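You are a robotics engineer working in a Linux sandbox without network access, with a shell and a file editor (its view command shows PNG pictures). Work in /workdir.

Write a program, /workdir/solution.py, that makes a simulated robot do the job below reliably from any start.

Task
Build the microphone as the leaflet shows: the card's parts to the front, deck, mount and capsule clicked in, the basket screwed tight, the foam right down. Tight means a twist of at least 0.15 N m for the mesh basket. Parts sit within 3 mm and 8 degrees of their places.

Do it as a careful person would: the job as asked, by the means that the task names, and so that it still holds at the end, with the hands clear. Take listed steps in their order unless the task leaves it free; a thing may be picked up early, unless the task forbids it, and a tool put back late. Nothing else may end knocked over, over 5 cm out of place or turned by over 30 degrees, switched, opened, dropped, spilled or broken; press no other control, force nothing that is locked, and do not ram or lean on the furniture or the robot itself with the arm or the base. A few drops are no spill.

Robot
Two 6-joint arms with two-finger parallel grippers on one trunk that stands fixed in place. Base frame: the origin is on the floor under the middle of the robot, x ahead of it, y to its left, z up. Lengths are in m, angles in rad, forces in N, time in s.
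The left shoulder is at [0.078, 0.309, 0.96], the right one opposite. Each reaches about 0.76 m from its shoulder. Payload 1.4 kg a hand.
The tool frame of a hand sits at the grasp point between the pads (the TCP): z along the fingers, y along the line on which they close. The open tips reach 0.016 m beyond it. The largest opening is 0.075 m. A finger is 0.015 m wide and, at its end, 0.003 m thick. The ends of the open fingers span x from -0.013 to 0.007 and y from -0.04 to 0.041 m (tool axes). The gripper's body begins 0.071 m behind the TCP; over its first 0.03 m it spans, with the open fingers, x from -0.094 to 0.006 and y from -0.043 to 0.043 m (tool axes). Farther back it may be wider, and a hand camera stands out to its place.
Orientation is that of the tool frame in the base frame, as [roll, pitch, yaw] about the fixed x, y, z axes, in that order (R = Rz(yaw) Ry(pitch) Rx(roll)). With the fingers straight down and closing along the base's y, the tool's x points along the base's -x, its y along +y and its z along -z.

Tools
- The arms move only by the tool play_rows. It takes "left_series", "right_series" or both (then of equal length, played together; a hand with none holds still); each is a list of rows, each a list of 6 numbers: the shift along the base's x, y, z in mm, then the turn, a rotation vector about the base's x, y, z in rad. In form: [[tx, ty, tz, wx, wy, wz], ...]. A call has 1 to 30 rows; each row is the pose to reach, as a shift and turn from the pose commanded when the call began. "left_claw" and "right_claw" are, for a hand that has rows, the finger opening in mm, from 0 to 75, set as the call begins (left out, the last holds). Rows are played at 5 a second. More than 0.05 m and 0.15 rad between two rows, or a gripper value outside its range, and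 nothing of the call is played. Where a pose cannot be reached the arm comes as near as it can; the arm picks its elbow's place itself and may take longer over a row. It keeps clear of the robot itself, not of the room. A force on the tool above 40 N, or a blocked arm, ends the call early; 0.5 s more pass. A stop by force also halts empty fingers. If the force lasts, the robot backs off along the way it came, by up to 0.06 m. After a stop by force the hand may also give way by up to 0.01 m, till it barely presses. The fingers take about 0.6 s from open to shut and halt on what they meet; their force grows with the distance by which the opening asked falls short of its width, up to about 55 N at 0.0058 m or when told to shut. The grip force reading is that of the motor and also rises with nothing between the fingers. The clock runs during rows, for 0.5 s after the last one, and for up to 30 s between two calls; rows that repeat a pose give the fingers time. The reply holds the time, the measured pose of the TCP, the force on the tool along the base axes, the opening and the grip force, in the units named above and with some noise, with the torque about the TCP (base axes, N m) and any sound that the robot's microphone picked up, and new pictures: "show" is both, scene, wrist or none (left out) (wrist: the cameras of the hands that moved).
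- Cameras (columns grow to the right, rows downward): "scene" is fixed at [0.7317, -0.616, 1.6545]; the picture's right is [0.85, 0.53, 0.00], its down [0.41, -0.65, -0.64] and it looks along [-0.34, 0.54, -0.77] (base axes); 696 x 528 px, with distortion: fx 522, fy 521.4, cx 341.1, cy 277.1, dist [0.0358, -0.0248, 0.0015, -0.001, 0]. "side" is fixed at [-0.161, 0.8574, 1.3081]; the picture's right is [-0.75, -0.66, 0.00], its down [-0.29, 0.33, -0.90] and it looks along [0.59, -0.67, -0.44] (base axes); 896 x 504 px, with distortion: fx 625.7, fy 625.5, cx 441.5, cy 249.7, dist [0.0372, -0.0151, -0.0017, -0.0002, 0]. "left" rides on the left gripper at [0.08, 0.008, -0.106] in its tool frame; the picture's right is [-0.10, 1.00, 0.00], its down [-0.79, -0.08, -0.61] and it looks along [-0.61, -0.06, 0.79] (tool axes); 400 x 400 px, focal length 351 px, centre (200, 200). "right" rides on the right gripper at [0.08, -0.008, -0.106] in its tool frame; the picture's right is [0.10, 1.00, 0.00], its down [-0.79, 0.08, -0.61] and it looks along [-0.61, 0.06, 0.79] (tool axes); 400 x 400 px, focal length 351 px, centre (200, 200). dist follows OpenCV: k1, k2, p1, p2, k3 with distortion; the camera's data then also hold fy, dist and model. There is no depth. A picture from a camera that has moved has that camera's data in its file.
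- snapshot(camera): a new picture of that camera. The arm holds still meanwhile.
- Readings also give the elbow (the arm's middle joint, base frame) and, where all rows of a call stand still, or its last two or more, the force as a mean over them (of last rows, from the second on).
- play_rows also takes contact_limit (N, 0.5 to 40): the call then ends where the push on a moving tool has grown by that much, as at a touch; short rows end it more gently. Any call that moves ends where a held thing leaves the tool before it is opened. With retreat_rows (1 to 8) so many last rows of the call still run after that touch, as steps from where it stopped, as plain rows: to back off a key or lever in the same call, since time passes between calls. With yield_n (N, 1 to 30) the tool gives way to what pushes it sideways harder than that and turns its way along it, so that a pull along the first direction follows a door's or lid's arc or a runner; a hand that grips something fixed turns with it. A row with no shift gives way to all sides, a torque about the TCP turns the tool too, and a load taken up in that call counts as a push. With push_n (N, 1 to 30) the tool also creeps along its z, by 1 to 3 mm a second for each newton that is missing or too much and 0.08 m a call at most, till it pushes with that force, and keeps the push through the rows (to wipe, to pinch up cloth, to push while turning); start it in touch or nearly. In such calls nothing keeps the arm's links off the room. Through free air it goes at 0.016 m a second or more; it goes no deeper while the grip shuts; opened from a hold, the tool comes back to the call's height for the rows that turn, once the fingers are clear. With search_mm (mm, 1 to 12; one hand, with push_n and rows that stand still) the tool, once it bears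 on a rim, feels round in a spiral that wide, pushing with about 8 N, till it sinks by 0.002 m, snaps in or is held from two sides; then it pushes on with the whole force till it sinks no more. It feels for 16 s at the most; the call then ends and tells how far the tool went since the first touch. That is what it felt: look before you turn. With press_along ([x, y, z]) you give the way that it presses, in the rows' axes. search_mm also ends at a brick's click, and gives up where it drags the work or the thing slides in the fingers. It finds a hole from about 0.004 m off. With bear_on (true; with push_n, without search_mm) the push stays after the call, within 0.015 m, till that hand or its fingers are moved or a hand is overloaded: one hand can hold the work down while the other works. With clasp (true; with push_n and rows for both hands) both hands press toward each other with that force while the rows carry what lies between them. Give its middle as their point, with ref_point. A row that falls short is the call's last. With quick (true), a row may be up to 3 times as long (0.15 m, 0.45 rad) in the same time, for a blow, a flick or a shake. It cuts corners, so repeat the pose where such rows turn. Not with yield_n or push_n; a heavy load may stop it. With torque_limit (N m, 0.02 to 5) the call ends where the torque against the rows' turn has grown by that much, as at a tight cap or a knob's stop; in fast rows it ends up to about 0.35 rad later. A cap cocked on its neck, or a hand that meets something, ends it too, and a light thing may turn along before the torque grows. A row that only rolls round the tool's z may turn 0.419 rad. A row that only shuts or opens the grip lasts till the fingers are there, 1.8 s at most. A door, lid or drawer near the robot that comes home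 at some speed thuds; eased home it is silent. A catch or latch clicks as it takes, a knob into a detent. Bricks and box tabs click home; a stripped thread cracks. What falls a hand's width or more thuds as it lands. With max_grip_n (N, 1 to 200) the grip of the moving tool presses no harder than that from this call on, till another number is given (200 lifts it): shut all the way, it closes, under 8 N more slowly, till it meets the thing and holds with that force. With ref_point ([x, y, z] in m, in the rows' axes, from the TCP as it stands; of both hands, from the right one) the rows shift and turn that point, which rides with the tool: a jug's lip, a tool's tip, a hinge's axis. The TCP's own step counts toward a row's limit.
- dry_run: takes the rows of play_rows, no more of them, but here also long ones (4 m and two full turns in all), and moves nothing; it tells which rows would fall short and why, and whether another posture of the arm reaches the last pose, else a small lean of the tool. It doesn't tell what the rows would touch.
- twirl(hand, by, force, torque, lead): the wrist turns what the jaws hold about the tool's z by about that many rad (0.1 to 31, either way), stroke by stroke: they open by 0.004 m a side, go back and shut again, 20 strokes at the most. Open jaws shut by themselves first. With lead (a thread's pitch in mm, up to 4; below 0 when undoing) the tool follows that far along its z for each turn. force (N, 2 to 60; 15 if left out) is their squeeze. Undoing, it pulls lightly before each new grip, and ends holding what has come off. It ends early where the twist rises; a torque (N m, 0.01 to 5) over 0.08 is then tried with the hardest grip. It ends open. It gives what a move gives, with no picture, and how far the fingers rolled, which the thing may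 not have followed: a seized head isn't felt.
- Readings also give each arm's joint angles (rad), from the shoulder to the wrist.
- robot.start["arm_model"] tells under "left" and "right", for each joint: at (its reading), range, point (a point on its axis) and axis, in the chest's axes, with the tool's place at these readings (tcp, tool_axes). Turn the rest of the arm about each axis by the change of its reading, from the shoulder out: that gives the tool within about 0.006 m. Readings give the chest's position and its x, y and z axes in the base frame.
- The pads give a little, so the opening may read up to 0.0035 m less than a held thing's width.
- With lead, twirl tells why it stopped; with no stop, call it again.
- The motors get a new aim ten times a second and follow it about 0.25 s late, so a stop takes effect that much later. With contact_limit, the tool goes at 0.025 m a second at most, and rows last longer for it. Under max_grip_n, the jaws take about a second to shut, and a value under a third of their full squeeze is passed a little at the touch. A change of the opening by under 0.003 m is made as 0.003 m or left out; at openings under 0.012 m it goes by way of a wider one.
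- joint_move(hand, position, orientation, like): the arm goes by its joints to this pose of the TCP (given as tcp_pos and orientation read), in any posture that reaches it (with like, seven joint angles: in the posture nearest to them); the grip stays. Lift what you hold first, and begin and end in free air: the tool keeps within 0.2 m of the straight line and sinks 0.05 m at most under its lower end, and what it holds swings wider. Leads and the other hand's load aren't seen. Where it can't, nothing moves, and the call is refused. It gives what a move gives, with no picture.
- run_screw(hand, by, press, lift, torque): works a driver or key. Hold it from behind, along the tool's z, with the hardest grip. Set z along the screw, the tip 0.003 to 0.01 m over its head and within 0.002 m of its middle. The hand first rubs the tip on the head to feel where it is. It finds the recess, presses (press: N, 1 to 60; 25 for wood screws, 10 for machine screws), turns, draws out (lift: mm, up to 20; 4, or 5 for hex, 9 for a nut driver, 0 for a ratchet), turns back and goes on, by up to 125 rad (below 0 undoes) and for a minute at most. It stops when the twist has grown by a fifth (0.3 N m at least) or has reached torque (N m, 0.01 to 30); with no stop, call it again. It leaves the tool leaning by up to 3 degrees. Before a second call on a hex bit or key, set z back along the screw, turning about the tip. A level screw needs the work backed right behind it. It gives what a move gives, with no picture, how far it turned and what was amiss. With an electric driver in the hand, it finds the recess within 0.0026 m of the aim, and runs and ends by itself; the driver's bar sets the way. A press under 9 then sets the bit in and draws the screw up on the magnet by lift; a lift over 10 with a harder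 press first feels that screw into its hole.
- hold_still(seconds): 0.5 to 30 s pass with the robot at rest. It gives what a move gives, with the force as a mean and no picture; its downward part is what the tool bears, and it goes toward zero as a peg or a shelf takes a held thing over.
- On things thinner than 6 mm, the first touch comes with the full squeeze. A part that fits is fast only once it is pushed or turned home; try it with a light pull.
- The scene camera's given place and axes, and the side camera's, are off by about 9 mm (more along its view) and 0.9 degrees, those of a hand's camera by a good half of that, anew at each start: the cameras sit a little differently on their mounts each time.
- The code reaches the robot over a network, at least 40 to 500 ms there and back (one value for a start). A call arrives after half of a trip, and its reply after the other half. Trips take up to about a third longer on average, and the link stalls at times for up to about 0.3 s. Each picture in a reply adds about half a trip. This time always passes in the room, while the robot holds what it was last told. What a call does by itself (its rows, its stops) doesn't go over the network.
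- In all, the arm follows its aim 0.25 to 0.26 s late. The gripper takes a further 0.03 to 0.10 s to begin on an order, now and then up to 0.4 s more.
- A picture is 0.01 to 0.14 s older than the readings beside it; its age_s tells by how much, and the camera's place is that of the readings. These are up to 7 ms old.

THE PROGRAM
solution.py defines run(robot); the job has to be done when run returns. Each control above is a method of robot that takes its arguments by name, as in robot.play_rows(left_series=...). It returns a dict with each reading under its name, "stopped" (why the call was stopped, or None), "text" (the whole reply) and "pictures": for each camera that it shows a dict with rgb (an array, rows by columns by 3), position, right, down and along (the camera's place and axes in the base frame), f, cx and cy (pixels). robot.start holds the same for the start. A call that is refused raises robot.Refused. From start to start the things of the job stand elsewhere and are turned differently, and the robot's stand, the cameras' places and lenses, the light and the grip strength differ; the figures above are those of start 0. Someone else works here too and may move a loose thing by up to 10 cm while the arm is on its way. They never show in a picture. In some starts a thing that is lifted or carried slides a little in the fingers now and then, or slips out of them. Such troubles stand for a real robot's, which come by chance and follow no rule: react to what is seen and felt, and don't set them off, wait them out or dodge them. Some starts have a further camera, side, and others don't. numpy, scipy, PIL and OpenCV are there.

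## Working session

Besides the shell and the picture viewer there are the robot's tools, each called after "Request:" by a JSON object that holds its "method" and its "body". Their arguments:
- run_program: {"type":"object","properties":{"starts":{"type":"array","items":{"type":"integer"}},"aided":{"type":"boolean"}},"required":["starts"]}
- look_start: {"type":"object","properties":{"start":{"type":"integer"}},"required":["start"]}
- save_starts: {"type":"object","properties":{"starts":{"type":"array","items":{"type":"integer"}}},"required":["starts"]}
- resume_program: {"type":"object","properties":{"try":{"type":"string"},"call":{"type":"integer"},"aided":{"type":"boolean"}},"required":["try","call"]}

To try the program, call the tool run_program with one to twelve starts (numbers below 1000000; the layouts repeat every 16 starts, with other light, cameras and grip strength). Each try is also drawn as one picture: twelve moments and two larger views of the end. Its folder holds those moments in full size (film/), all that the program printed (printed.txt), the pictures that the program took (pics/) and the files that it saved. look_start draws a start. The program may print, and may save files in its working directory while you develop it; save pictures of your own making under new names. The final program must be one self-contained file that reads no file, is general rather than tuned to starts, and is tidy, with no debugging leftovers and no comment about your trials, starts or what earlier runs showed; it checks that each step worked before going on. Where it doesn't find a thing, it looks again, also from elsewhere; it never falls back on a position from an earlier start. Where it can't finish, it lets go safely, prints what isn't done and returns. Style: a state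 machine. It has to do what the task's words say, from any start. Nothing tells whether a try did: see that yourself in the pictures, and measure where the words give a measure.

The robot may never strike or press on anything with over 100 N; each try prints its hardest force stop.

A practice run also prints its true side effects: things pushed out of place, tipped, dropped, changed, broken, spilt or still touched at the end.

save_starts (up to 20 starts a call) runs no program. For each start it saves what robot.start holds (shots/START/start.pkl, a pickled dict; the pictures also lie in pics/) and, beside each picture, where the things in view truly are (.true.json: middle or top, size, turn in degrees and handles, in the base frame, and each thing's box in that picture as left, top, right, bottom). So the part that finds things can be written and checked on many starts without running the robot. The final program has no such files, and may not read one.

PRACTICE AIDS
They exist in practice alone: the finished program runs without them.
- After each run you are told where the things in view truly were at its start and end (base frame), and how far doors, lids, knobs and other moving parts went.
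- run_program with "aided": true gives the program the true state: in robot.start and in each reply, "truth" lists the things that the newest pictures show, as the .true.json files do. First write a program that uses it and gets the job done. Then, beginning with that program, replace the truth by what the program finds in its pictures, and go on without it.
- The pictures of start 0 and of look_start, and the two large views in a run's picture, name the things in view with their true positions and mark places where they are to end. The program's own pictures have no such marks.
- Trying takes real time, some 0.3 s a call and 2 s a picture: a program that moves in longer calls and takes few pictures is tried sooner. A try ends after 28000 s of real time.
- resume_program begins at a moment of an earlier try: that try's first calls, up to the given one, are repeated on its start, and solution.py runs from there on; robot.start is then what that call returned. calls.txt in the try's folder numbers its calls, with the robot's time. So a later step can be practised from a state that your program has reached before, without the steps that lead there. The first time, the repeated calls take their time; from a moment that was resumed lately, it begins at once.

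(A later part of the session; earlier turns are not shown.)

```bash
cd /workdir && ls && wc -l src/* && cut -c1-200 runs/024_start11/trace.txt | head -250
```

```text
b.sh
cache
dev
pics
runs
shots
solution.py
src
src_ctx6
start0
trace.txt
v
   174 src/m1_geom.py
   206 src/m2_arm.py
   189 src/m3_plan.py
   146 src/m4_shapes.py
   343 src/m5_vision.py
   162 src/m6_parts.py
   278 src/m7_find.py
   190 src/m8_bench.py
   214 src/m9_choose.py
   186 src/ma_hands.py
   147 src/mb_scout.py
   200 src/mc_fitter.py
   173 src/md_job.py
  2608 total
0 SURVEY foot t0
31   calibrate 0.66 [457.   48.4 769. ]
31   leaflet 0.99 [439.7 611.9 760. ]
31   find foam agr0.79 odds2.06 n20230 at[ 483.6 -300.6  793. ] up[-0.8  0.6  9.9] err[-1.4  4.4  1. ]
31   find tube agr0.84 odds1.90 n10611 at[551.7 189.3 809. ] up[-0.  0. 10.] err[-4.3  4.3 -0. ]
31   find foot agr0.83 odds1.34 n57267 at[499.2  33.8 833.1] up[-0. -0. 10.] err[-2.8  3.8  0.1]
31   find card agr0.77 odds2.43 n8847 at[395.8  79.5 773.7] up[ 6.3 -7.4 -2.4] err[-3.2  2.5 -0.3]
31   find basket agr0.96 odds1.57 n24492 at[503.3 -86.2 804.1] up[ 0. -0. 10.] err[-1.7  3.8  0.1]
31   find deck agr0.82 odds1.09 n4816 at[476.7 266.6 779.7] up[ 0. -0. 10.] err[-5.3  3.6 -0.3]
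31   find capsule agr0.95 odds1.06 n5790 at[413.5 -82.3 794. ] up[-0.  0. 10.] err[-1.5  2.7 -0. ]
31   marks [45.8  0. ]
31   find mount agr0.92 odds1.47 n1118 at[409.9 268.1 783.6] up[-0. -0. 10.] err[-5.1  3.1  0.6]
31 LOCATE foot t85
31 CHOOSE foot t85
31   move left cost-1.2 w37 lean20 through=False goal=(array([450.6,  -8.8, 769. ]), array([ 0., -0., 10.]))
31 TAKE foot t85
36   ex  foot 79/413 d[-0.3 -0.  -0.2 -0.   0.  -0.4] 
51   taken w36.9/36.8 dev[-0.  -0.2 -0.9]
52 SET_DOWN foot t149
59   ex  foot 81/495 d[ 0.2 -0.4 -0.1 -0.  -0.  -0.6] 
59 CHOOSE foot t164
59 NEXT_PART foot t164
59 CHOOSE card t164
59   move left cost8.8 w32 lean110 through=False goal=(array([412. , 114.4, 787.1]), array([-4.9, -8.4, -2.4]))
59 TAKE card t164
62   ex  card 66/146 d[ 1.2 -0.8 -0.3  0.3  0.3 -0.1] 
76   taken w31.1/32.0 dev[ 0.   0.3 -0.7]
77 SET_DOWN card t199
79   ex  card 52/131 d[ 0.4  0.2  0.8  0.2 -0.1  0.4] 
80   ex T card 12/106 d[-22.8  -2.4 -24.8  -1.7  32.9  -1.5] 
80 TROUBLE the card does not show in the hand
80 RECOVER card t206
82   ex  card 23/103 d[ 1.7 -0.   1.7  0.2 -1.  -0.4] 
83   ex T card 24/104 d[-13.6   0.7  15.    0.    0.9  -0.2] 
85 LOCATE card t217
86 HEARD thud
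95   find card agr0.80 odds2.21 n8702 at[389.   96.7 773.7] up[-2.3 -9.4 -2.4] err[-3.   2.7 -0.3]
95 CHOOSE card t248
95   move left cost7.4 w32 lean80 through=False goal=None
95 TAKE card t248
100   ex  card 53/130 d[-0.   0.2 -0.1 -0.  -0.   0.1] 
113   taken w31.1/32.0 dev[ 0.   0.7 -0.3]
114 INSERT card t293
119   ex  card 62/217 81/522 d[ 0.3  0.1 -0.9 -0.3 -0.1 -0.1] off[ 0.7  1.6 83. ][ 0.1 -0.5 -0.7] TRUE xy[4. 0.] z138 yaw-1 tilt0
125   ex  card 66/215 81/539 d[-0.7  0.   0.4  0.6  0.2  0.3] off[-0.8 -0.9 78.4][-0.6  0.2 -1.2] TRUE xy[ 6. -1.] z132 yaw0 tilt1
126     sink 68 h67.3
127     lower 57 h58.9
128     press 3 h58.1
131 CHECK card t342
132   ex T card 59/73 77/472 d[  0.5   2.2 -54.4   2.1  -0.9  -0.3] off[ 3.  -0.7  3.9][-1.  -2.1 -0.2] TRUE xy[6. 0.] z54 yaw0 tilt0
132 PUSH_HOME card t343
132 TROUBLE no hand can push the card
132 RECOVER card t343
134 LOCATE card t348
134 CHOOSE card t348
134 CHECK card t348
139   ex T card 61/33 73/579 d[ 0.5 -2.8 -4.3 -2.6 -0.6 -0.4] off[-0.4 -0.5 -0.4][-1.6  0.6 -0.1] TRUE xy[6. 0.] z54 yaw0 tilt0
139 NEXT_PART card t364
139 CHOOSE tube t364
139   move left cost1.1 w46 lean30 through=True goal=None
139 TAKE tube t364
143   ex  tube 85/232 d[-0.2  1.2 -0.3  0.1  0.1  0.4] 
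152   taken w45.4/45.8 dev[0.1 0.1 0.7]
153 INSERT tube t398
156   ex  tube 63/406 73/494 59/24 d[-0.3 -0.3 -0.2  0.1 -0.5  0. ] off[ 4.3  0.9 87. ][ 0.6 -0.2 -0. ] TRUE xy[-1.  4.] z135 yaw94 tilt1
166   ex  tube 62/431 73/488 53/26 d[-0.   0.1 -0.4 -0.2 -0.2 -0. ] off[-1.5 -1.5 84.6][-0.5  0.3 -0. ] TRUE xy[ 1. -2.] z133 yaw93 tilt0
175   ex  tube 63/424 73/492 44/28 d[-0.   0.  -0.  -0.1  0.  -0.1] off[ 0.2 -0.5 83.2][-0.5 -0.1  0. ] TRUE xy[0. 0.] z131 yaw93 tilt1
176     sink 74 h70.1
181     lower 12 h9.6
187   ex  tube 63/415 67/489 0/0 d[ 0.  -0.  -0.3 -0.1 -0.2 -0.7] off[-1.2 -1.  10. ][-0.7  0.7 -0. ] TRUE xy[ 1. -1.] z58 yaw93 tilt0
190   ex  tube 62/416 63/480 0/0 d[-0.  -0.2 -0.1  0.  -0.  -0.6] off[-0.8 -0.1  9.8][-0.1  1.  -0. ] TRUE xy[ 0. -1.] z58 yaw94 tilt0
191     sink 0 h0.7
191     lower 0 h0.7
192     press 4 h0.2
195 CHECK tube t485
196   ex T tube 76/439 69/286 0/0 d[-0.   0.4 -0.7  0.2 -0.5  1.5] off[ 0.1  0.8 -0.6][0.  0.3 0. ] TRUE xy[-1.  0.] z48 yaw94 tilt0
196 NEXT_PART tube t486
196 CHOOSE deck t486
196   move left cost2.7 w46 lean20 through=True goal=None
196 TAKE deck t486
200   ex  deck 88/326 d[ 0.1 -0.   0.   0.  -0.  -0.3] 
207   taken w44.8/45.6 dev[0.3 0.2 0.9]
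208 INSERT deck t515
211   ex  deck 56/486 71/236 0/0 72/376 d[ 0.2  0.   0.4 -0.3  0.1  0.6] off[ 2.6  2.  15.5][-0.2 -0.8 -0.4] TRUE xy[-3.  2.] z137 yaw2 tilt1
212   ex  deck 57/492 d[ 0.3 -0.  -0.4  0.1  0.1 -0.1] off[ 3.   2.3 15.5][ 0.  -0.8 -0.3] TRUE xy[-3.  2.] z137 yaw2 tilt1
213   ex T deck 56/490 d[-0.   0.   0.1  0.1 -0.   0.3] off[ 3.   2.2 15.4][-0.  -0.8 -0.7] TRUE xy[-3.  2.] z137 yaw2 tilt1
214   ex  deck 57/485 66/238 0/0 73/373 d[-0.3 -0.   0.4 -0.2 -0.1  0.1] off[ 2.6  1.9 15.4][-0.2 -0.8 -0.8] TRUE xy[-3.  2.] z137 yaw2 tilt1
218   ex  deck 57/490 70/205 0/0 71/367 d[ 0.3  0.1 -0.4 -0.   0.1  0. ] off[-0.6 -0.3 10.2][-0.1  0.2  0.2] TRUE xy[ 0. -1.] z132 yaw3 tilt1
219   ex  deck 57/493 d[ 0.3  0.  -0.4  0.1  0.1 -0. ] off[-0.1  0.2 10.1][-0.1  0.2  0.2] TRUE xy[ 0. -1.] z132 yaw3 tilt1
220   ex T deck 57/484 d[-0.2 -0.   0.2  0.2 -0.1  0.3] off[-0.1  0.1 10.1][-0.1  0.3 -0.1] TRUE xy[0. 0.] z132 yaw3 tilt1
221   ex  deck 57/489 67/195 0/0 69/360 d[-0.2 -0.   0.2 -0.1  0.   0. ] off[-0.5 -0.3  9.9][-0.1  0.1 -0.4] TRUE xy[0. 0.] z132 yaw3 tilt1
222     sink 0 h0.9
222     lower 2 h0.9
223     press 6 h1.2
224     press 24 h1.2
225 HEARD snap
225     press 28 h-0.3
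228 CHECK deck t571
229   ex T deck 78/478 76/155 0/0 75/239 d[ 0.2  0.4  0.2  0.1 -0.5  0.5] off[-0.1 -0.2 -0.2][ 0.  -0.5  0.4] TRUE xy[0. 0.] z122 yaw3 tilt0
229 NEXT_PART deck t572
229 CHOOSE mount t572
229   move left cost2.4 w16 lean30 through=True goal=None
229 TAKE mount t572
233   ex  mount 91/87 d[-0.1  0.   0.  -0.  -0.  -0.1] 
242   taken w15.1/16.0 dev[-0.   0.4 -0. ]
243 INSERT mount t607
247   ex  mount 52/98 72/153 0/0 93/212 85/514 d[-0.1  0.3 -0.5  0.  -0.8  0.4] off[ 1.4  1.3 26.1][-0.7 -0.3 -0.5] TRUE xy[-2.  1.] z158 yaw-177 tilt1
248   ex  mount 53/100 d[ 0.  -0.  -0.1  0.3 -0.1 -0. ] off[ 2.5  1.  25.5][-0.9  0.  -0.6] TRUE xy[-2.  1.] z158 yaw-177 tilt1
249   ex T mount 47/122 d[ -2.5  -0.3   8.8   0.7 -20.8   1.7] off[ 1.6 -5.6 19.2][-21.7  -0.4  -2.4] TRUE xy[-2.  1.] z158 yaw-177 tilt1
250   ex  mount 45/123 71/151 0/0 93/210 85/493 d[-0.  -0.1  0.4  0.3  0.6  0.2] off[ 1.  -5.6 19.2][-21.   -0.2  -2.7] TRUE xy[-2.  1.] z158 yaw-177 tilt1
269   ex  mount 63/77 71/155 0/0 93/118 88/201 d[-3.  -0.2 -0.6  0.3 -6.2 -0.2] 
278   ex  mount 69/81 74/149 0/0 94/117 87/201 d[ 0.8  0.1 -3.6 -0.1  2.8 -0.3] 
287   ex  mount 72/81 73/151 0/0 95/118 88/200 d[ 1.3  0.  -0.7  0.1  1.9  0.3] 
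296   ex  mount 72/84 72/146 0/0 95/116 87/198 d[ 0.4 -0.  -0.3  0.2  0.7 -0.2] 
300 STOP stopped in row 17 (left hand): the arm was blocked (forearm on something outside); the commanded pose is now the measured one
301     sink 6 h-19.2
301     lower 2 h-19.2
302     press 6 h-21.4
303 MOVED mesh basket [0. 4. 0.]
303     press 18 h-19.4
304 STOP stopped in row 13 (left hand): the arm was blocked (hand on something outside); the commanded pose is now the measured one
304 MOVED mesh basket [-1.  2.  0.]
305     press 22 h-90.8
306 STOP stopped in row 12 (left hand): the arm was blocked (forearm on something outside); the commanded pose is now the measured one
306 MOVED mesh basket [-3.  3.  0.]
307     press 26 h-99.7
310 CHECK mount t801
311   ex T mount 11/88 70/152 0/0 93/115 82/197 d[-0.3 -0.4 -0.3  0.3  0.3  0.2] 
311 TROUBLE the mount is not where it was expected
311 RECOVER mount t802
314 LOCATE mount t812
326   marks [2.9 4.9]
326   find mount agr0.65 odds1.70 n2437 at[ 686.7 -165.5  764.8] up[ 3.3 -9.4 -0. ] err[-1.3  5.5 -0.2]
326 CHOOSE mount t851
326 TROUBLE no hand has a way to move the mount
326 RECOVER mount t851
328 LOCATE mount t860
328 CHOOSE mount t860
328 TROUBLE no hand has a way to move the mount
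328 RECOVER mount t860
330 LOCATE mount t867
330 CHOOSE mount t867
330 TROUBLE no hand has a way to move the mount
330 RECOVER mount t867
332 LOCATE mount t874
332 CHOOSE mount t874
332 TROUBLE no hand has a way to move the mount
332 RECOVER mount t874
334 LOCATE mount t881
334 CHOOSE mount t881
334 TROUBLE no hand has a way to move the mount
334 RECOVER mount t881
336 LOCATE mount t889
336 CHOOSE mount t889
336 TROUBLE no hand has a way to move the mount
336 GIVE_UP mount t889
338 FINISH mount t896
```

```bash
cd /workdir && cat src/m2_arm.py src/m8_bench.py
```

```text
# ----------------------------------------------------------------------------- the arms

STIFFNESS = np.array([80., 80, 80, 10, 10, 10])
FRICTION_LAG = np.array([[7., 22, 14, 20, 18, 17], [7, 32, 20, 23, 18, 17]]) * 1e-3
JOINT_JERK = np.array([1., 2, 2, 2.5, 2.5, 2.5]) * 1e-3
JOINT_SETS = np.array(list(itertools.product((0., 1.), repeat=6)))[1:]
HAND_MASS_CENTRE = np.array([-0.03, 0, -0.1])
WIDE_OPEN = 0.075

# What the readings leave out: joint offsets, the shoulder's and the camera's seats, and sag.
ARM_ERROR_MEAN = np.r_[np.zeros(10), -0.008, np.zeros(7), 0.028, 0.0, 0.125, 0.15, 0.15]
ARM_ERROR_SPREAD = np.r_[0.02, 0.02, 0.02, 0.045, 0.035, 0.035, [0.006] * 3, 0.006, 0.01, 0.002,
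                         [0.005] * 3, [0.008] * 3, 0.02, 0.015, 0.05, 0.04, 0.03]


class Trouble(Exception):
    """A step did not work out."""


class Unknown:
    """A Gaussian belief about some numbers, with the best guess in value."""

    def __init__(self, spread, mean=0.0):
        self.root = np.diag(spread)
        self.mean = np.zeros(len(spread)) + mean
        self.value = self.mean.copy()


def compliance(q, point):
    """How far the TCP gives for each newton of an upright force at a point of the tool."""
    return norm(jacobian(q)[..., :3, :] @ (jacobian(q, point)[..., 2, :] / STIFFNESS)[..., None] @ np.ones(1))


def bent_joints(motors, errors):
    """True joint angles for motor angles, given the arm's errors."""
    tool, places, axes = chain(motors)
    levers = transform(tool, HAND_MASS_CENTRE)[..., None, :] - places
    load = (axes * np.cross(levers, -Z)).sum(-1)
    return motors + errors[..., :6] + load * np.insert(errors[..., 18:], 0, 0, -1)


class Arm:
    """One arm: its readings, its last command and the calibration that links them to the room."""

    def __init__(self, hand, reply):
        self.hand = hand
        self.errors = Unknown(ARM_ERROR_SPREAD, ARM_ERROR_MEAN)
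        self.trim = np.eye(4)
        self.lag = FRICTION_LAG
        self.read(reply)
        self.command = self.motors
        picture = reply["pictures"][hand]
        camera = frame(picture["position"], np.array([picture[k] for k in ("right", "down", "along")]).T)
        self.mount = inverse(self.nominal_pose(self.motors)) @ camera
        self.held, self.grip, self.width, self.burden = None, np.eye(4), 0.0, 0.0

    def _read_motors(self, reply):
        q = np.array(reply[self.hand + "_joint angles"])[[0, 1, 3, 4, 5, 6]]
        q = (q - [0, 0, 0, 0, np.pi / 2, 0]) * JOINT_SIGN[self.hand]
        roll, pitch, yaw = reply[self.hand + "_orientation"]
        pose = frame(reply[self.hand + "_tcp_pos"], about(Z, yaw) @ about(Y, pitch) @ about(X, roll))
        weight = np.array([7., 7, 7, 1, 1, 1])
        A = np.vstack([jacobian(q) * weight[:, None], np.eye(6)])
        b = np.r_[difference(pose, self.nominal_pose(q)) * weight, np.zeros(6)]
        return q + np.linalg.lstsq(A, b, rcond=None)[0]

    def read(self, reply):
        self.motors = self._read_motors(reply)
        self.opening = reply[self.hand + "_grip_width"]
        self.force = np.array(reply[self.hand + "_contact_force"])
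        self.torque = np.array(reply[self.hand + "_wrist_torque"])

    def nominal_pose(self, motors):
        return shifted(chain(motors)[0], SHOULDER[self.hand])

    def base(self, errors=None):
        errors = self.errors.value if errors is None else errors
        return shifted(small_motion(errors[..., 6:12]), SHOULDER[self.hand])

    def camera_seat(self, errors=None):
        errors = self.errors.value if errors is None else errors
        return self.mount @ small_motion(errors[..., 12:18])

    def joints(self):
        return bent_joints(self.motors, self.errors.value)

    def pose(self, q=None):
        return self.base() @ chain(self.joints() if q is None else q)[0] @ self.trim

    def motors_for(self, q):
        motors = q - self.errors.value[:6]
        return motors - (bent_joints(motors, self.errors.value) - q)

    def solve(self, poses):
        """True joint angles for tool poses, and how far they stay within the joints' ranges."""
        q = solve_joints(inverse(self.base()) @ poses @ inverse(self.trim))
        motors = q - self.errors.value[:6]
        room = np.minimum(motors - JOINT_LOW, JOINT_HIGH - motors).min(-1)
        return np.nan_to_num(q), np.nan_to_num(room, nan=-1.0)


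class Rig:
    """Both arms, driven in joint space through the robot's pose rows."""

    def __init__(self, robot):
        self.robot = robot
        self.reply = robot.start
        self.arms = {hand: Arm(hand, robot.start) for hand in HANDS}
        self.sounds = collections.Counter()

    def other(self, arm):
        return next(a for a in self.arms.values() if a is not arm)

    def call(self, control, **arguments):
        self.reply = getattr(self.robot, control)(**arguments)
        for arm in self.arms.values():
            arm.read(self.reply)
        self.sounds.update(re.findall(r"\w+", str(self.reply.get("heard"))))
        return self.reply

    def synchronise(self, arm):
        """Make the robot's idea of the commanded pose the same as this program's."""
        motors = np.clip(arm.motors, JOINT_LOW - 0.04, JOINT_HIGH + 0.04)
        T = arm.nominal_pose(motors)
        angles = [np.arctan2(T[2, 1], T[2, 2]), -np.arcsin(T[2, 0]), np.arctan2(T[1, 0], T[0, 0])]
        arm.command, arm.burden = motors, 0.0
        self.call("joint_move", hand=arm.hand, position=T[:3, 3].tolist(), orientation=[float(a) for a in angles],
                  like=list(self.reply[arm.hand + "_joint angles"]))

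    def play(self, arm, commands, **options):
        """Play motor commands, one for each row. Returns why the robot stopped early, or None."""
        commands = np.clip(commands, JOINT_LOW - 0.04, JOINT_HIGH + 0.04)
        rows = [arm.command]
        for command in commands:
            step = difference(arm.nominal_pose(command), arm.nominal_pose(rows[-1]))
            parts = 1 + int(max(norm(step[:3]) / 0.042, norm(step[3:]) / 0.13))
            rows.extend(np.linspace(rows[-1], command, parts + 1)[1:])
        for first in range(1, len(rows), 30):
            batch = np.array(rows[first:first + 30])
            series = difference(arm.nominal_pose(batch), arm.nominal_pose(arm.command)) * [1e3, 1e3, 1e3, 1, 1, 1]
            reply = self.call("play_rows", **{arm.hand + "_series": series.tolist()}, **options)
            arm.command = batch[-1]
            if reply["stopped"] or "out of reach" in reply["text"]:
                self.synchronise(arm)
                return reply["stopped"] or "out of reach"
        return None

    def follow(self, arm, path, push=None, free=True, **options):
        """Move along true joint angles, leading each joint by what its friction and its load hold back.

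        push is a force and torque on the tool's surroundings, for each row, that is kept up at the end.
        After a free move, what the joints fell short by improves the estimate of their friction.
        """
        path = np.asarray(path)
        steps = np.diff([arm.joints(), *path], axis=0)
        way = np.sign(steps) * (np.abs(steps).sum(0) > 0.0015)
        motors = arm.motors_for(path)
        wrench = np.r_[Z * arm.burden, ORIGIN] + (0 if push is None else push)
        strained = motors + np.einsum("...ij,...i->...j", jacobian(path), wrench) / STIFFNESS
        commands = strained + np.where(way > 0, arm.lag[0], arm.lag[1]) * way
        stopped = self.play(arm, [*commands, commands[-1], commands[-1], *[strained[-1]] * (1 + bool(arm.burden))], **options)
        if free and push is None and not stopped and not arm.burden:
            short = np.clip((motors[-1] - arm.motors) * way[-1], -0.01, 0.01)
            arm.lag = np.clip(arm.lag + 0.7 * short * [way[-1] > 0, way[-1] < 0], -0.005, 0.055)
        return stopped

    def glide(self, arm, goal, step=0.01, **options):
        """Move the tool to a pose in a straight line."""
        start = arm.pose()
        change = difference(goal, start)
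        rows = 2 + int((norm(change[:3]) + 0.1 * norm(change[3:])) / step)
        t = np.linspace(0, 1, rows + 1)[1:, None]
        path, room = arm.solve(nudged(start, change * (1.5 * t - 0.5 * t ** 3)))
        if room.min() < -0.03:
            raise Trouble("a pose is out of reach")
        return self.follow(arm, path, **options)

    def settle(self, arm, goal, point=ORIGIN, tolerance=0.0005, tries=8, upright=0.7):
        """Bring a point of the tool to its place by small steps of as few joints as will do."""
        weight = np.array([1, 1, upright, 0.03, 0.03, 0.03])
        for _ in range(tries):
            error = difference(goal @ frame(point), arm.pose() @ frame(point)) * weight
            J = jacobian(arm.joints(), point) * weight[:, None]
            used = J * JOINT_SETS[:, None]
            steps = np.linalg.solve(np.swapaxes(used, 1, 2) @ used + 1e-5 * np.eye(6), (error @ used)[..., None])[..., 0]
            left = np.hypot(norm(steps @ J.T - error), norm(JOINT_SETS * norm(J.T) * JOINT_JERK))
            if norm(error) < max(tolerance, left.min()):
                break
            self.follow(arm, [arm.joints() + steps[left.argmin()]])
        return norm(difference(goal @ frame(point), arm.pose() @ frame(point))[:3])

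    def relax(self, arm):
        """Take the strain out of the joints."""
        arm.burden = 0.0
        self.play(arm, np.linspace(arm.command, arm.motors, 5)[1:])

    def grip(self, arm, opening, force=200, rows=1):
        options = {arm.hand + "_claw": float(np.clip(opening, 0, WIDE_OPEN) * 1e3), "max_grip_n": force}
        return self.play(arm, [arm.command] * rows, **options)

    def photograph(self, *arms):
        """New pictures from these arms' cameras."""
        rows = {arm.hand + "_series": [[0.0] * 6] for arm in arms}
        return self.call("play_rows", show="wrist", **rows)["pictures"]


# ----------------------------------------------------------------------------- the bench

UNSEEN_ROOM = [TABLE_TOP, box_between((0.29, -1, 0), (1.2, 1, 0.9)),
               box_between((0.38, 0.15, 0), (1.2, 1, 1.03)), box_between((0.38, -1, 0), (1.2, -0.4, 1.03))]
BOARD_HULL = [brick(100, 280, (-50, 0)), brick(6.6, 21, (0, 24.5)).moved(frame(RACK_PLACE)),
              brick(9, 12, (0, 11.6)).moved(frame(HOLDER_PLACE))]
LEAFLET_HULL = [brick((-8, 4), 213, (-3, 310)).moved(frame((-0.0965, 0, 0), about(Y, 0.52))), brick((-40, 88), 128, (0, 210))]
IN_HAND = np.array([0.003, 0.0005, 0.003, 0.03, 0.08, 0.03])
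IN_PLACE = np.array([0.0003, 0.0003, 0.0004, 0.004, 0.004, 0.01])
SEATING = np.array([0.0007, 0.0007, 0.004, 0.03, 0.03, 0.03])
FOOT_SLIDE = np.array([0.002, 0.002, 0.0002, 0.002, 0.002, 0.03])
FROM_AFAR, FROM_NEAR = (14, 7, 4, 2.5), (7, 4, 2.5)


class Match(NamedTuple):
    """How well the pictures bear out a thing's edges and colours, from 0 to 1, and how many edge points show."""
    quality: float
    points: int


def colour_agreement(views, things):
    """For each thing, how well the pixels that should show it suit its materials."""
    pixels = COARSE_PIXELS[1::2, 1::2].reshape(-1, 2)
    sums, counts = np.zeros((2, len(things)))
    for view in views:
        _, thing, material, _ = cast(view.rays(pixels), scene_in(view, things))
        hit = thing >= 0
        sums += np.bincount(thing[hit], view.likeness(material[hit], pixels[hit, None])[:, 0], len(things))
        counts += np.bincount(thing[hit], minlength=len(things))
    return sums / np.maximum(counts, 1)


class Bench:
    """What is known about the things on the bench, kept up to date from the hands' cameras."""

    def __init__(self, rig):
        self.rig = rig
        self.tint = {hand: MAT_COLOUR for hand in HANDS}
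        self.board = self.leaflet = None
        self.furniture = UNSEEN_ROOM
        self.parts = kit()
        self.foot = self.parts[0]
        self.built = [self.foot]
        self.lost = []

    def holder(self, part):
        return next((arm for arm in self.rig.arms.values() if arm.held is part), None)

    def standing(self, without=()):
        """The parts whose places are known and that no hand holds."""
        return [p for p in self.parts if p.pose is not None and p not in without and not self.holder(p)]

    def beneath(self, part):
        """The built parts other than this one."""
        return [other for other in self.built if other is not part]

    def microphone(self):
        """All that is built, as one part in the foot's frame."""
        whole = copy.copy(self.foot)
        whole.shape = Shape(*(Solid(MATERIALS[solid.material], transform(inverse(whole.pose) @ part.pose, solid.corners))
                              for part in self.built for solid in part.shape.solids))
        return whole

    def place(self, part, pose):
        """Note a part's pose; the foot takes along what is built on it."""
        for other in self.built[1:] if part is self.foot else ():
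            other.pose = rigid(pose @ inverse(part.pose) @ other.pose)
        part.pose = pose

    def lose(self, part):
        if part not in self.lost:
            self.lost.append(part)

    def blocks(self, without=()):
        """All that is in the way, with room for the lost parts wherever they may have got to."""
        blocks = [block.moved(part.pose) for part in self.standing(without) for block in part.hull]
        for part in (part for part in self.lost if part not in without):
            top = max(p.pose[2, 3] + 2 * p.shape.radius for p in self.built) if part is self.foot else MAT + 0.08
            blocks.append(box_between((*(part.pose[:2, 3] - 0.13), TABLE), (*(part.pose[:2, 3] + 0.13), top)))
        return self.furniture + blocks

    @staticmethod
    def load(arm):
        return arm.held.balls(arm.grip) if arm.held else None

    def body(self, arm, q=None):
        """Balls that cover an arm with what it holds."""
        balls = [finger_balls(arm.opening)[::4], finger_balls(WIDE_OPEN)[::3], hand_balls(arm)]
        balls += [self.load(arm)] * bool(arm.held)
        return placed_balls(arm, arm.joints() if q is None else q, np.vstack(balls))

    def space(self, arm, without=()):
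        return Space(arm, self.blocks(without), self.body(self.rig.other(arm)), load=self.load(arm))

    def fixtures(self):
        things = [fixed(self.board, BOARD), fixed(self.board @ frame(RACK_PLACE), RACK),
                  fixed(self.board @ frame(HOLDER_PLACE), HOLDER)]
        return things if self.leaflet is None else [*things, fixed(self.leaflet, LEAFLET)]

    def finder(self, views, wanted, others=()):
        """A finder for the wanted parts among all that is known."""
        known = self.standing(wanted)
        shelves = [BOARD_HULL[0].moved(self.board)] + [p.hull[0].moved(p.pose) for p in known if p is self.foot]
        return Finder(views, [*self.fixtures(), *others, *(fixed(part.pose, part.shape) for part in known)], shelves)

    def views(self, *arms):
        """New views from these arms, and the stances of both."""
        pictures = self.rig.photograph(*arms)
        stances = {arm: Stance(arm) for arm in self.rig.arms.values()}
        return [View(stances[arm], pictures[arm.hand], self.tint[arm.hand]) for arm in arms], stances

    def calibrate(self, views):
        """Find the mat, and from it the arms' errors and the cameras' tints. Returns the fit and how well it matched."""
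        board = loose(find_board(views), BOARD, [0.04, 0.04, 0, 0, 0, 0.08])
        unknowns = [u for view in views for u in view.stance.unknowns] + board.unknowns
        sights = [(view, [board, *view.fingers], []) for view in views]
        pixels = np.transpose(grid(np.arange(4, 400, 8), np.arange(4, LOWEST_ROW, 8)))
        for stages in ((120, 70), (40, 25, 25)):
            Fit([(view, [board], []) for view in views], unknowns, stages)
            for hand in HANDS:
                own = [(view, things) for view, things, _ in sights if view.stance.arm.hand == hand]
                mat = np.vstack([view.rgb[pixels[:, 1], pixels[:, 0]][cast(view.rays(pixels), scene_in(view, things))[2] == 1]
                                 for view, things in own])
                self.tint[hand] = np.median(mat, 0) if len(mat) > 100 else MAT_COLOUR
                for view, _ in own:
                    view.balance(self.tint[hand])
        fit = Fit(sights, unknowns, (14, 14, 9, 6, 4, 3, 2.5))
        self.board = rigid(board.pose())
        return fit, min(np.median([fit.agreement(board, view)[0] for view in views if view.stance.arm.hand == hand])
                        for hand in HANDS)

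    def steady(self, views):
        """Correct the places of these views by the mat."""
        board, *fixtures = self.fixtures()
        Fit([(view, [board, *view.fingers], fixtures) for view in views],
            [u for view in views for u in view.stance.unknowns], FROM_NEAR)
        return views

    def placings(self, stances, spreads):
        """Every part as a thing to fit: in a hand, on the foot, or at rest; spreads gives their freedom."""
        foot_shift = Unknown(spreads.get(self.foot, FOOT_SLIDE))
        things = {}
        for part in self.parts:
            arm = self.holder(part)
            if arm:
                things[part] = stances[arm].carrying(lambda x, grip=arm.grip: small_motion(x) @ grip,
                                                     [Unknown(spreads.get(part, IN_HAND))], part.shape)
            elif part.pose is not None:
                spread = np.zeros(6) if part is self.foot else spreads.get(part, IN_PLACE)
                own = loose(part.pose, part.shape, spread, pivot=part.shape.centre)
                things[part] = own if part not in self.built else Placed(
                    lambda x, y, place=own.place, foot=self.foot.pose: nudged(foot, x) @ inverse(foot) @ place(y),
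                    [foot_shift, *own.unknowns], part.shape)
        return things

    def examine(self, arms, parts, spreads=None, stages=FROM_AFAR, trials=None):
        """Look from these arms and correct the poses of these parts. Returns how well each one matched.

        With trials, the first part is taken to be near whichever of those poses suits the pictures best.
        """
        views, stances = self.views(*arms)
        fingers = {arm: stance.fingers() for arm, stance in stances.items()}
        if trials is not None:
            finder = self.finder(views, parts[:1], [finger for pair in fingers.values() for finger in pair])
            pose, arm = finder.choose(parts[0], trials, LEANING / 2).pose, self.holder(parts[0])
            if arm:
                arm.grip = inverse(stances[arm].pose()) @ pose
            else:
                parts[0].pose = pose
        things = self.placings(stances, spreads or {})
        board, *fixtures = self.fixtures()
        matched = [things[part] for part in parts]
        hiding = fixtures + [thing for part, thing in things.items() if part not in parts]
        hiding += [finger for arm in fingers if arm not in arms for finger in fingers[arm]]
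        traced = [*matched, board, *(finger for arm in arms for finger in fingers[arm])]
        unknowns = [u for thing in (*(stances[arm] for arm in arms), *matched) for u in thing.unknowns]
        fit = Fit([(view, traced, hiding) for view in views], unknowns, stages)
        for arm in arms:
            arm.trim = small_motion(stances[arm].unknowns[1].value)
        for part, thing in things.items():
            arm = self.holder(part)
            if arm:
                arm.grip = rigid(inverse(stances[arm].pose()) @ thing.pose())
            else:
                part.pose = rigid(thing.pose())
        colours = colour_agreement(views, traced + hiding)
        return {part: Match(np.sqrt(fit.agreement(thing)[0] * colour), fit.agreement(thing)[1])
                for part, thing, colour in zip(parts, matched, colours)}
```

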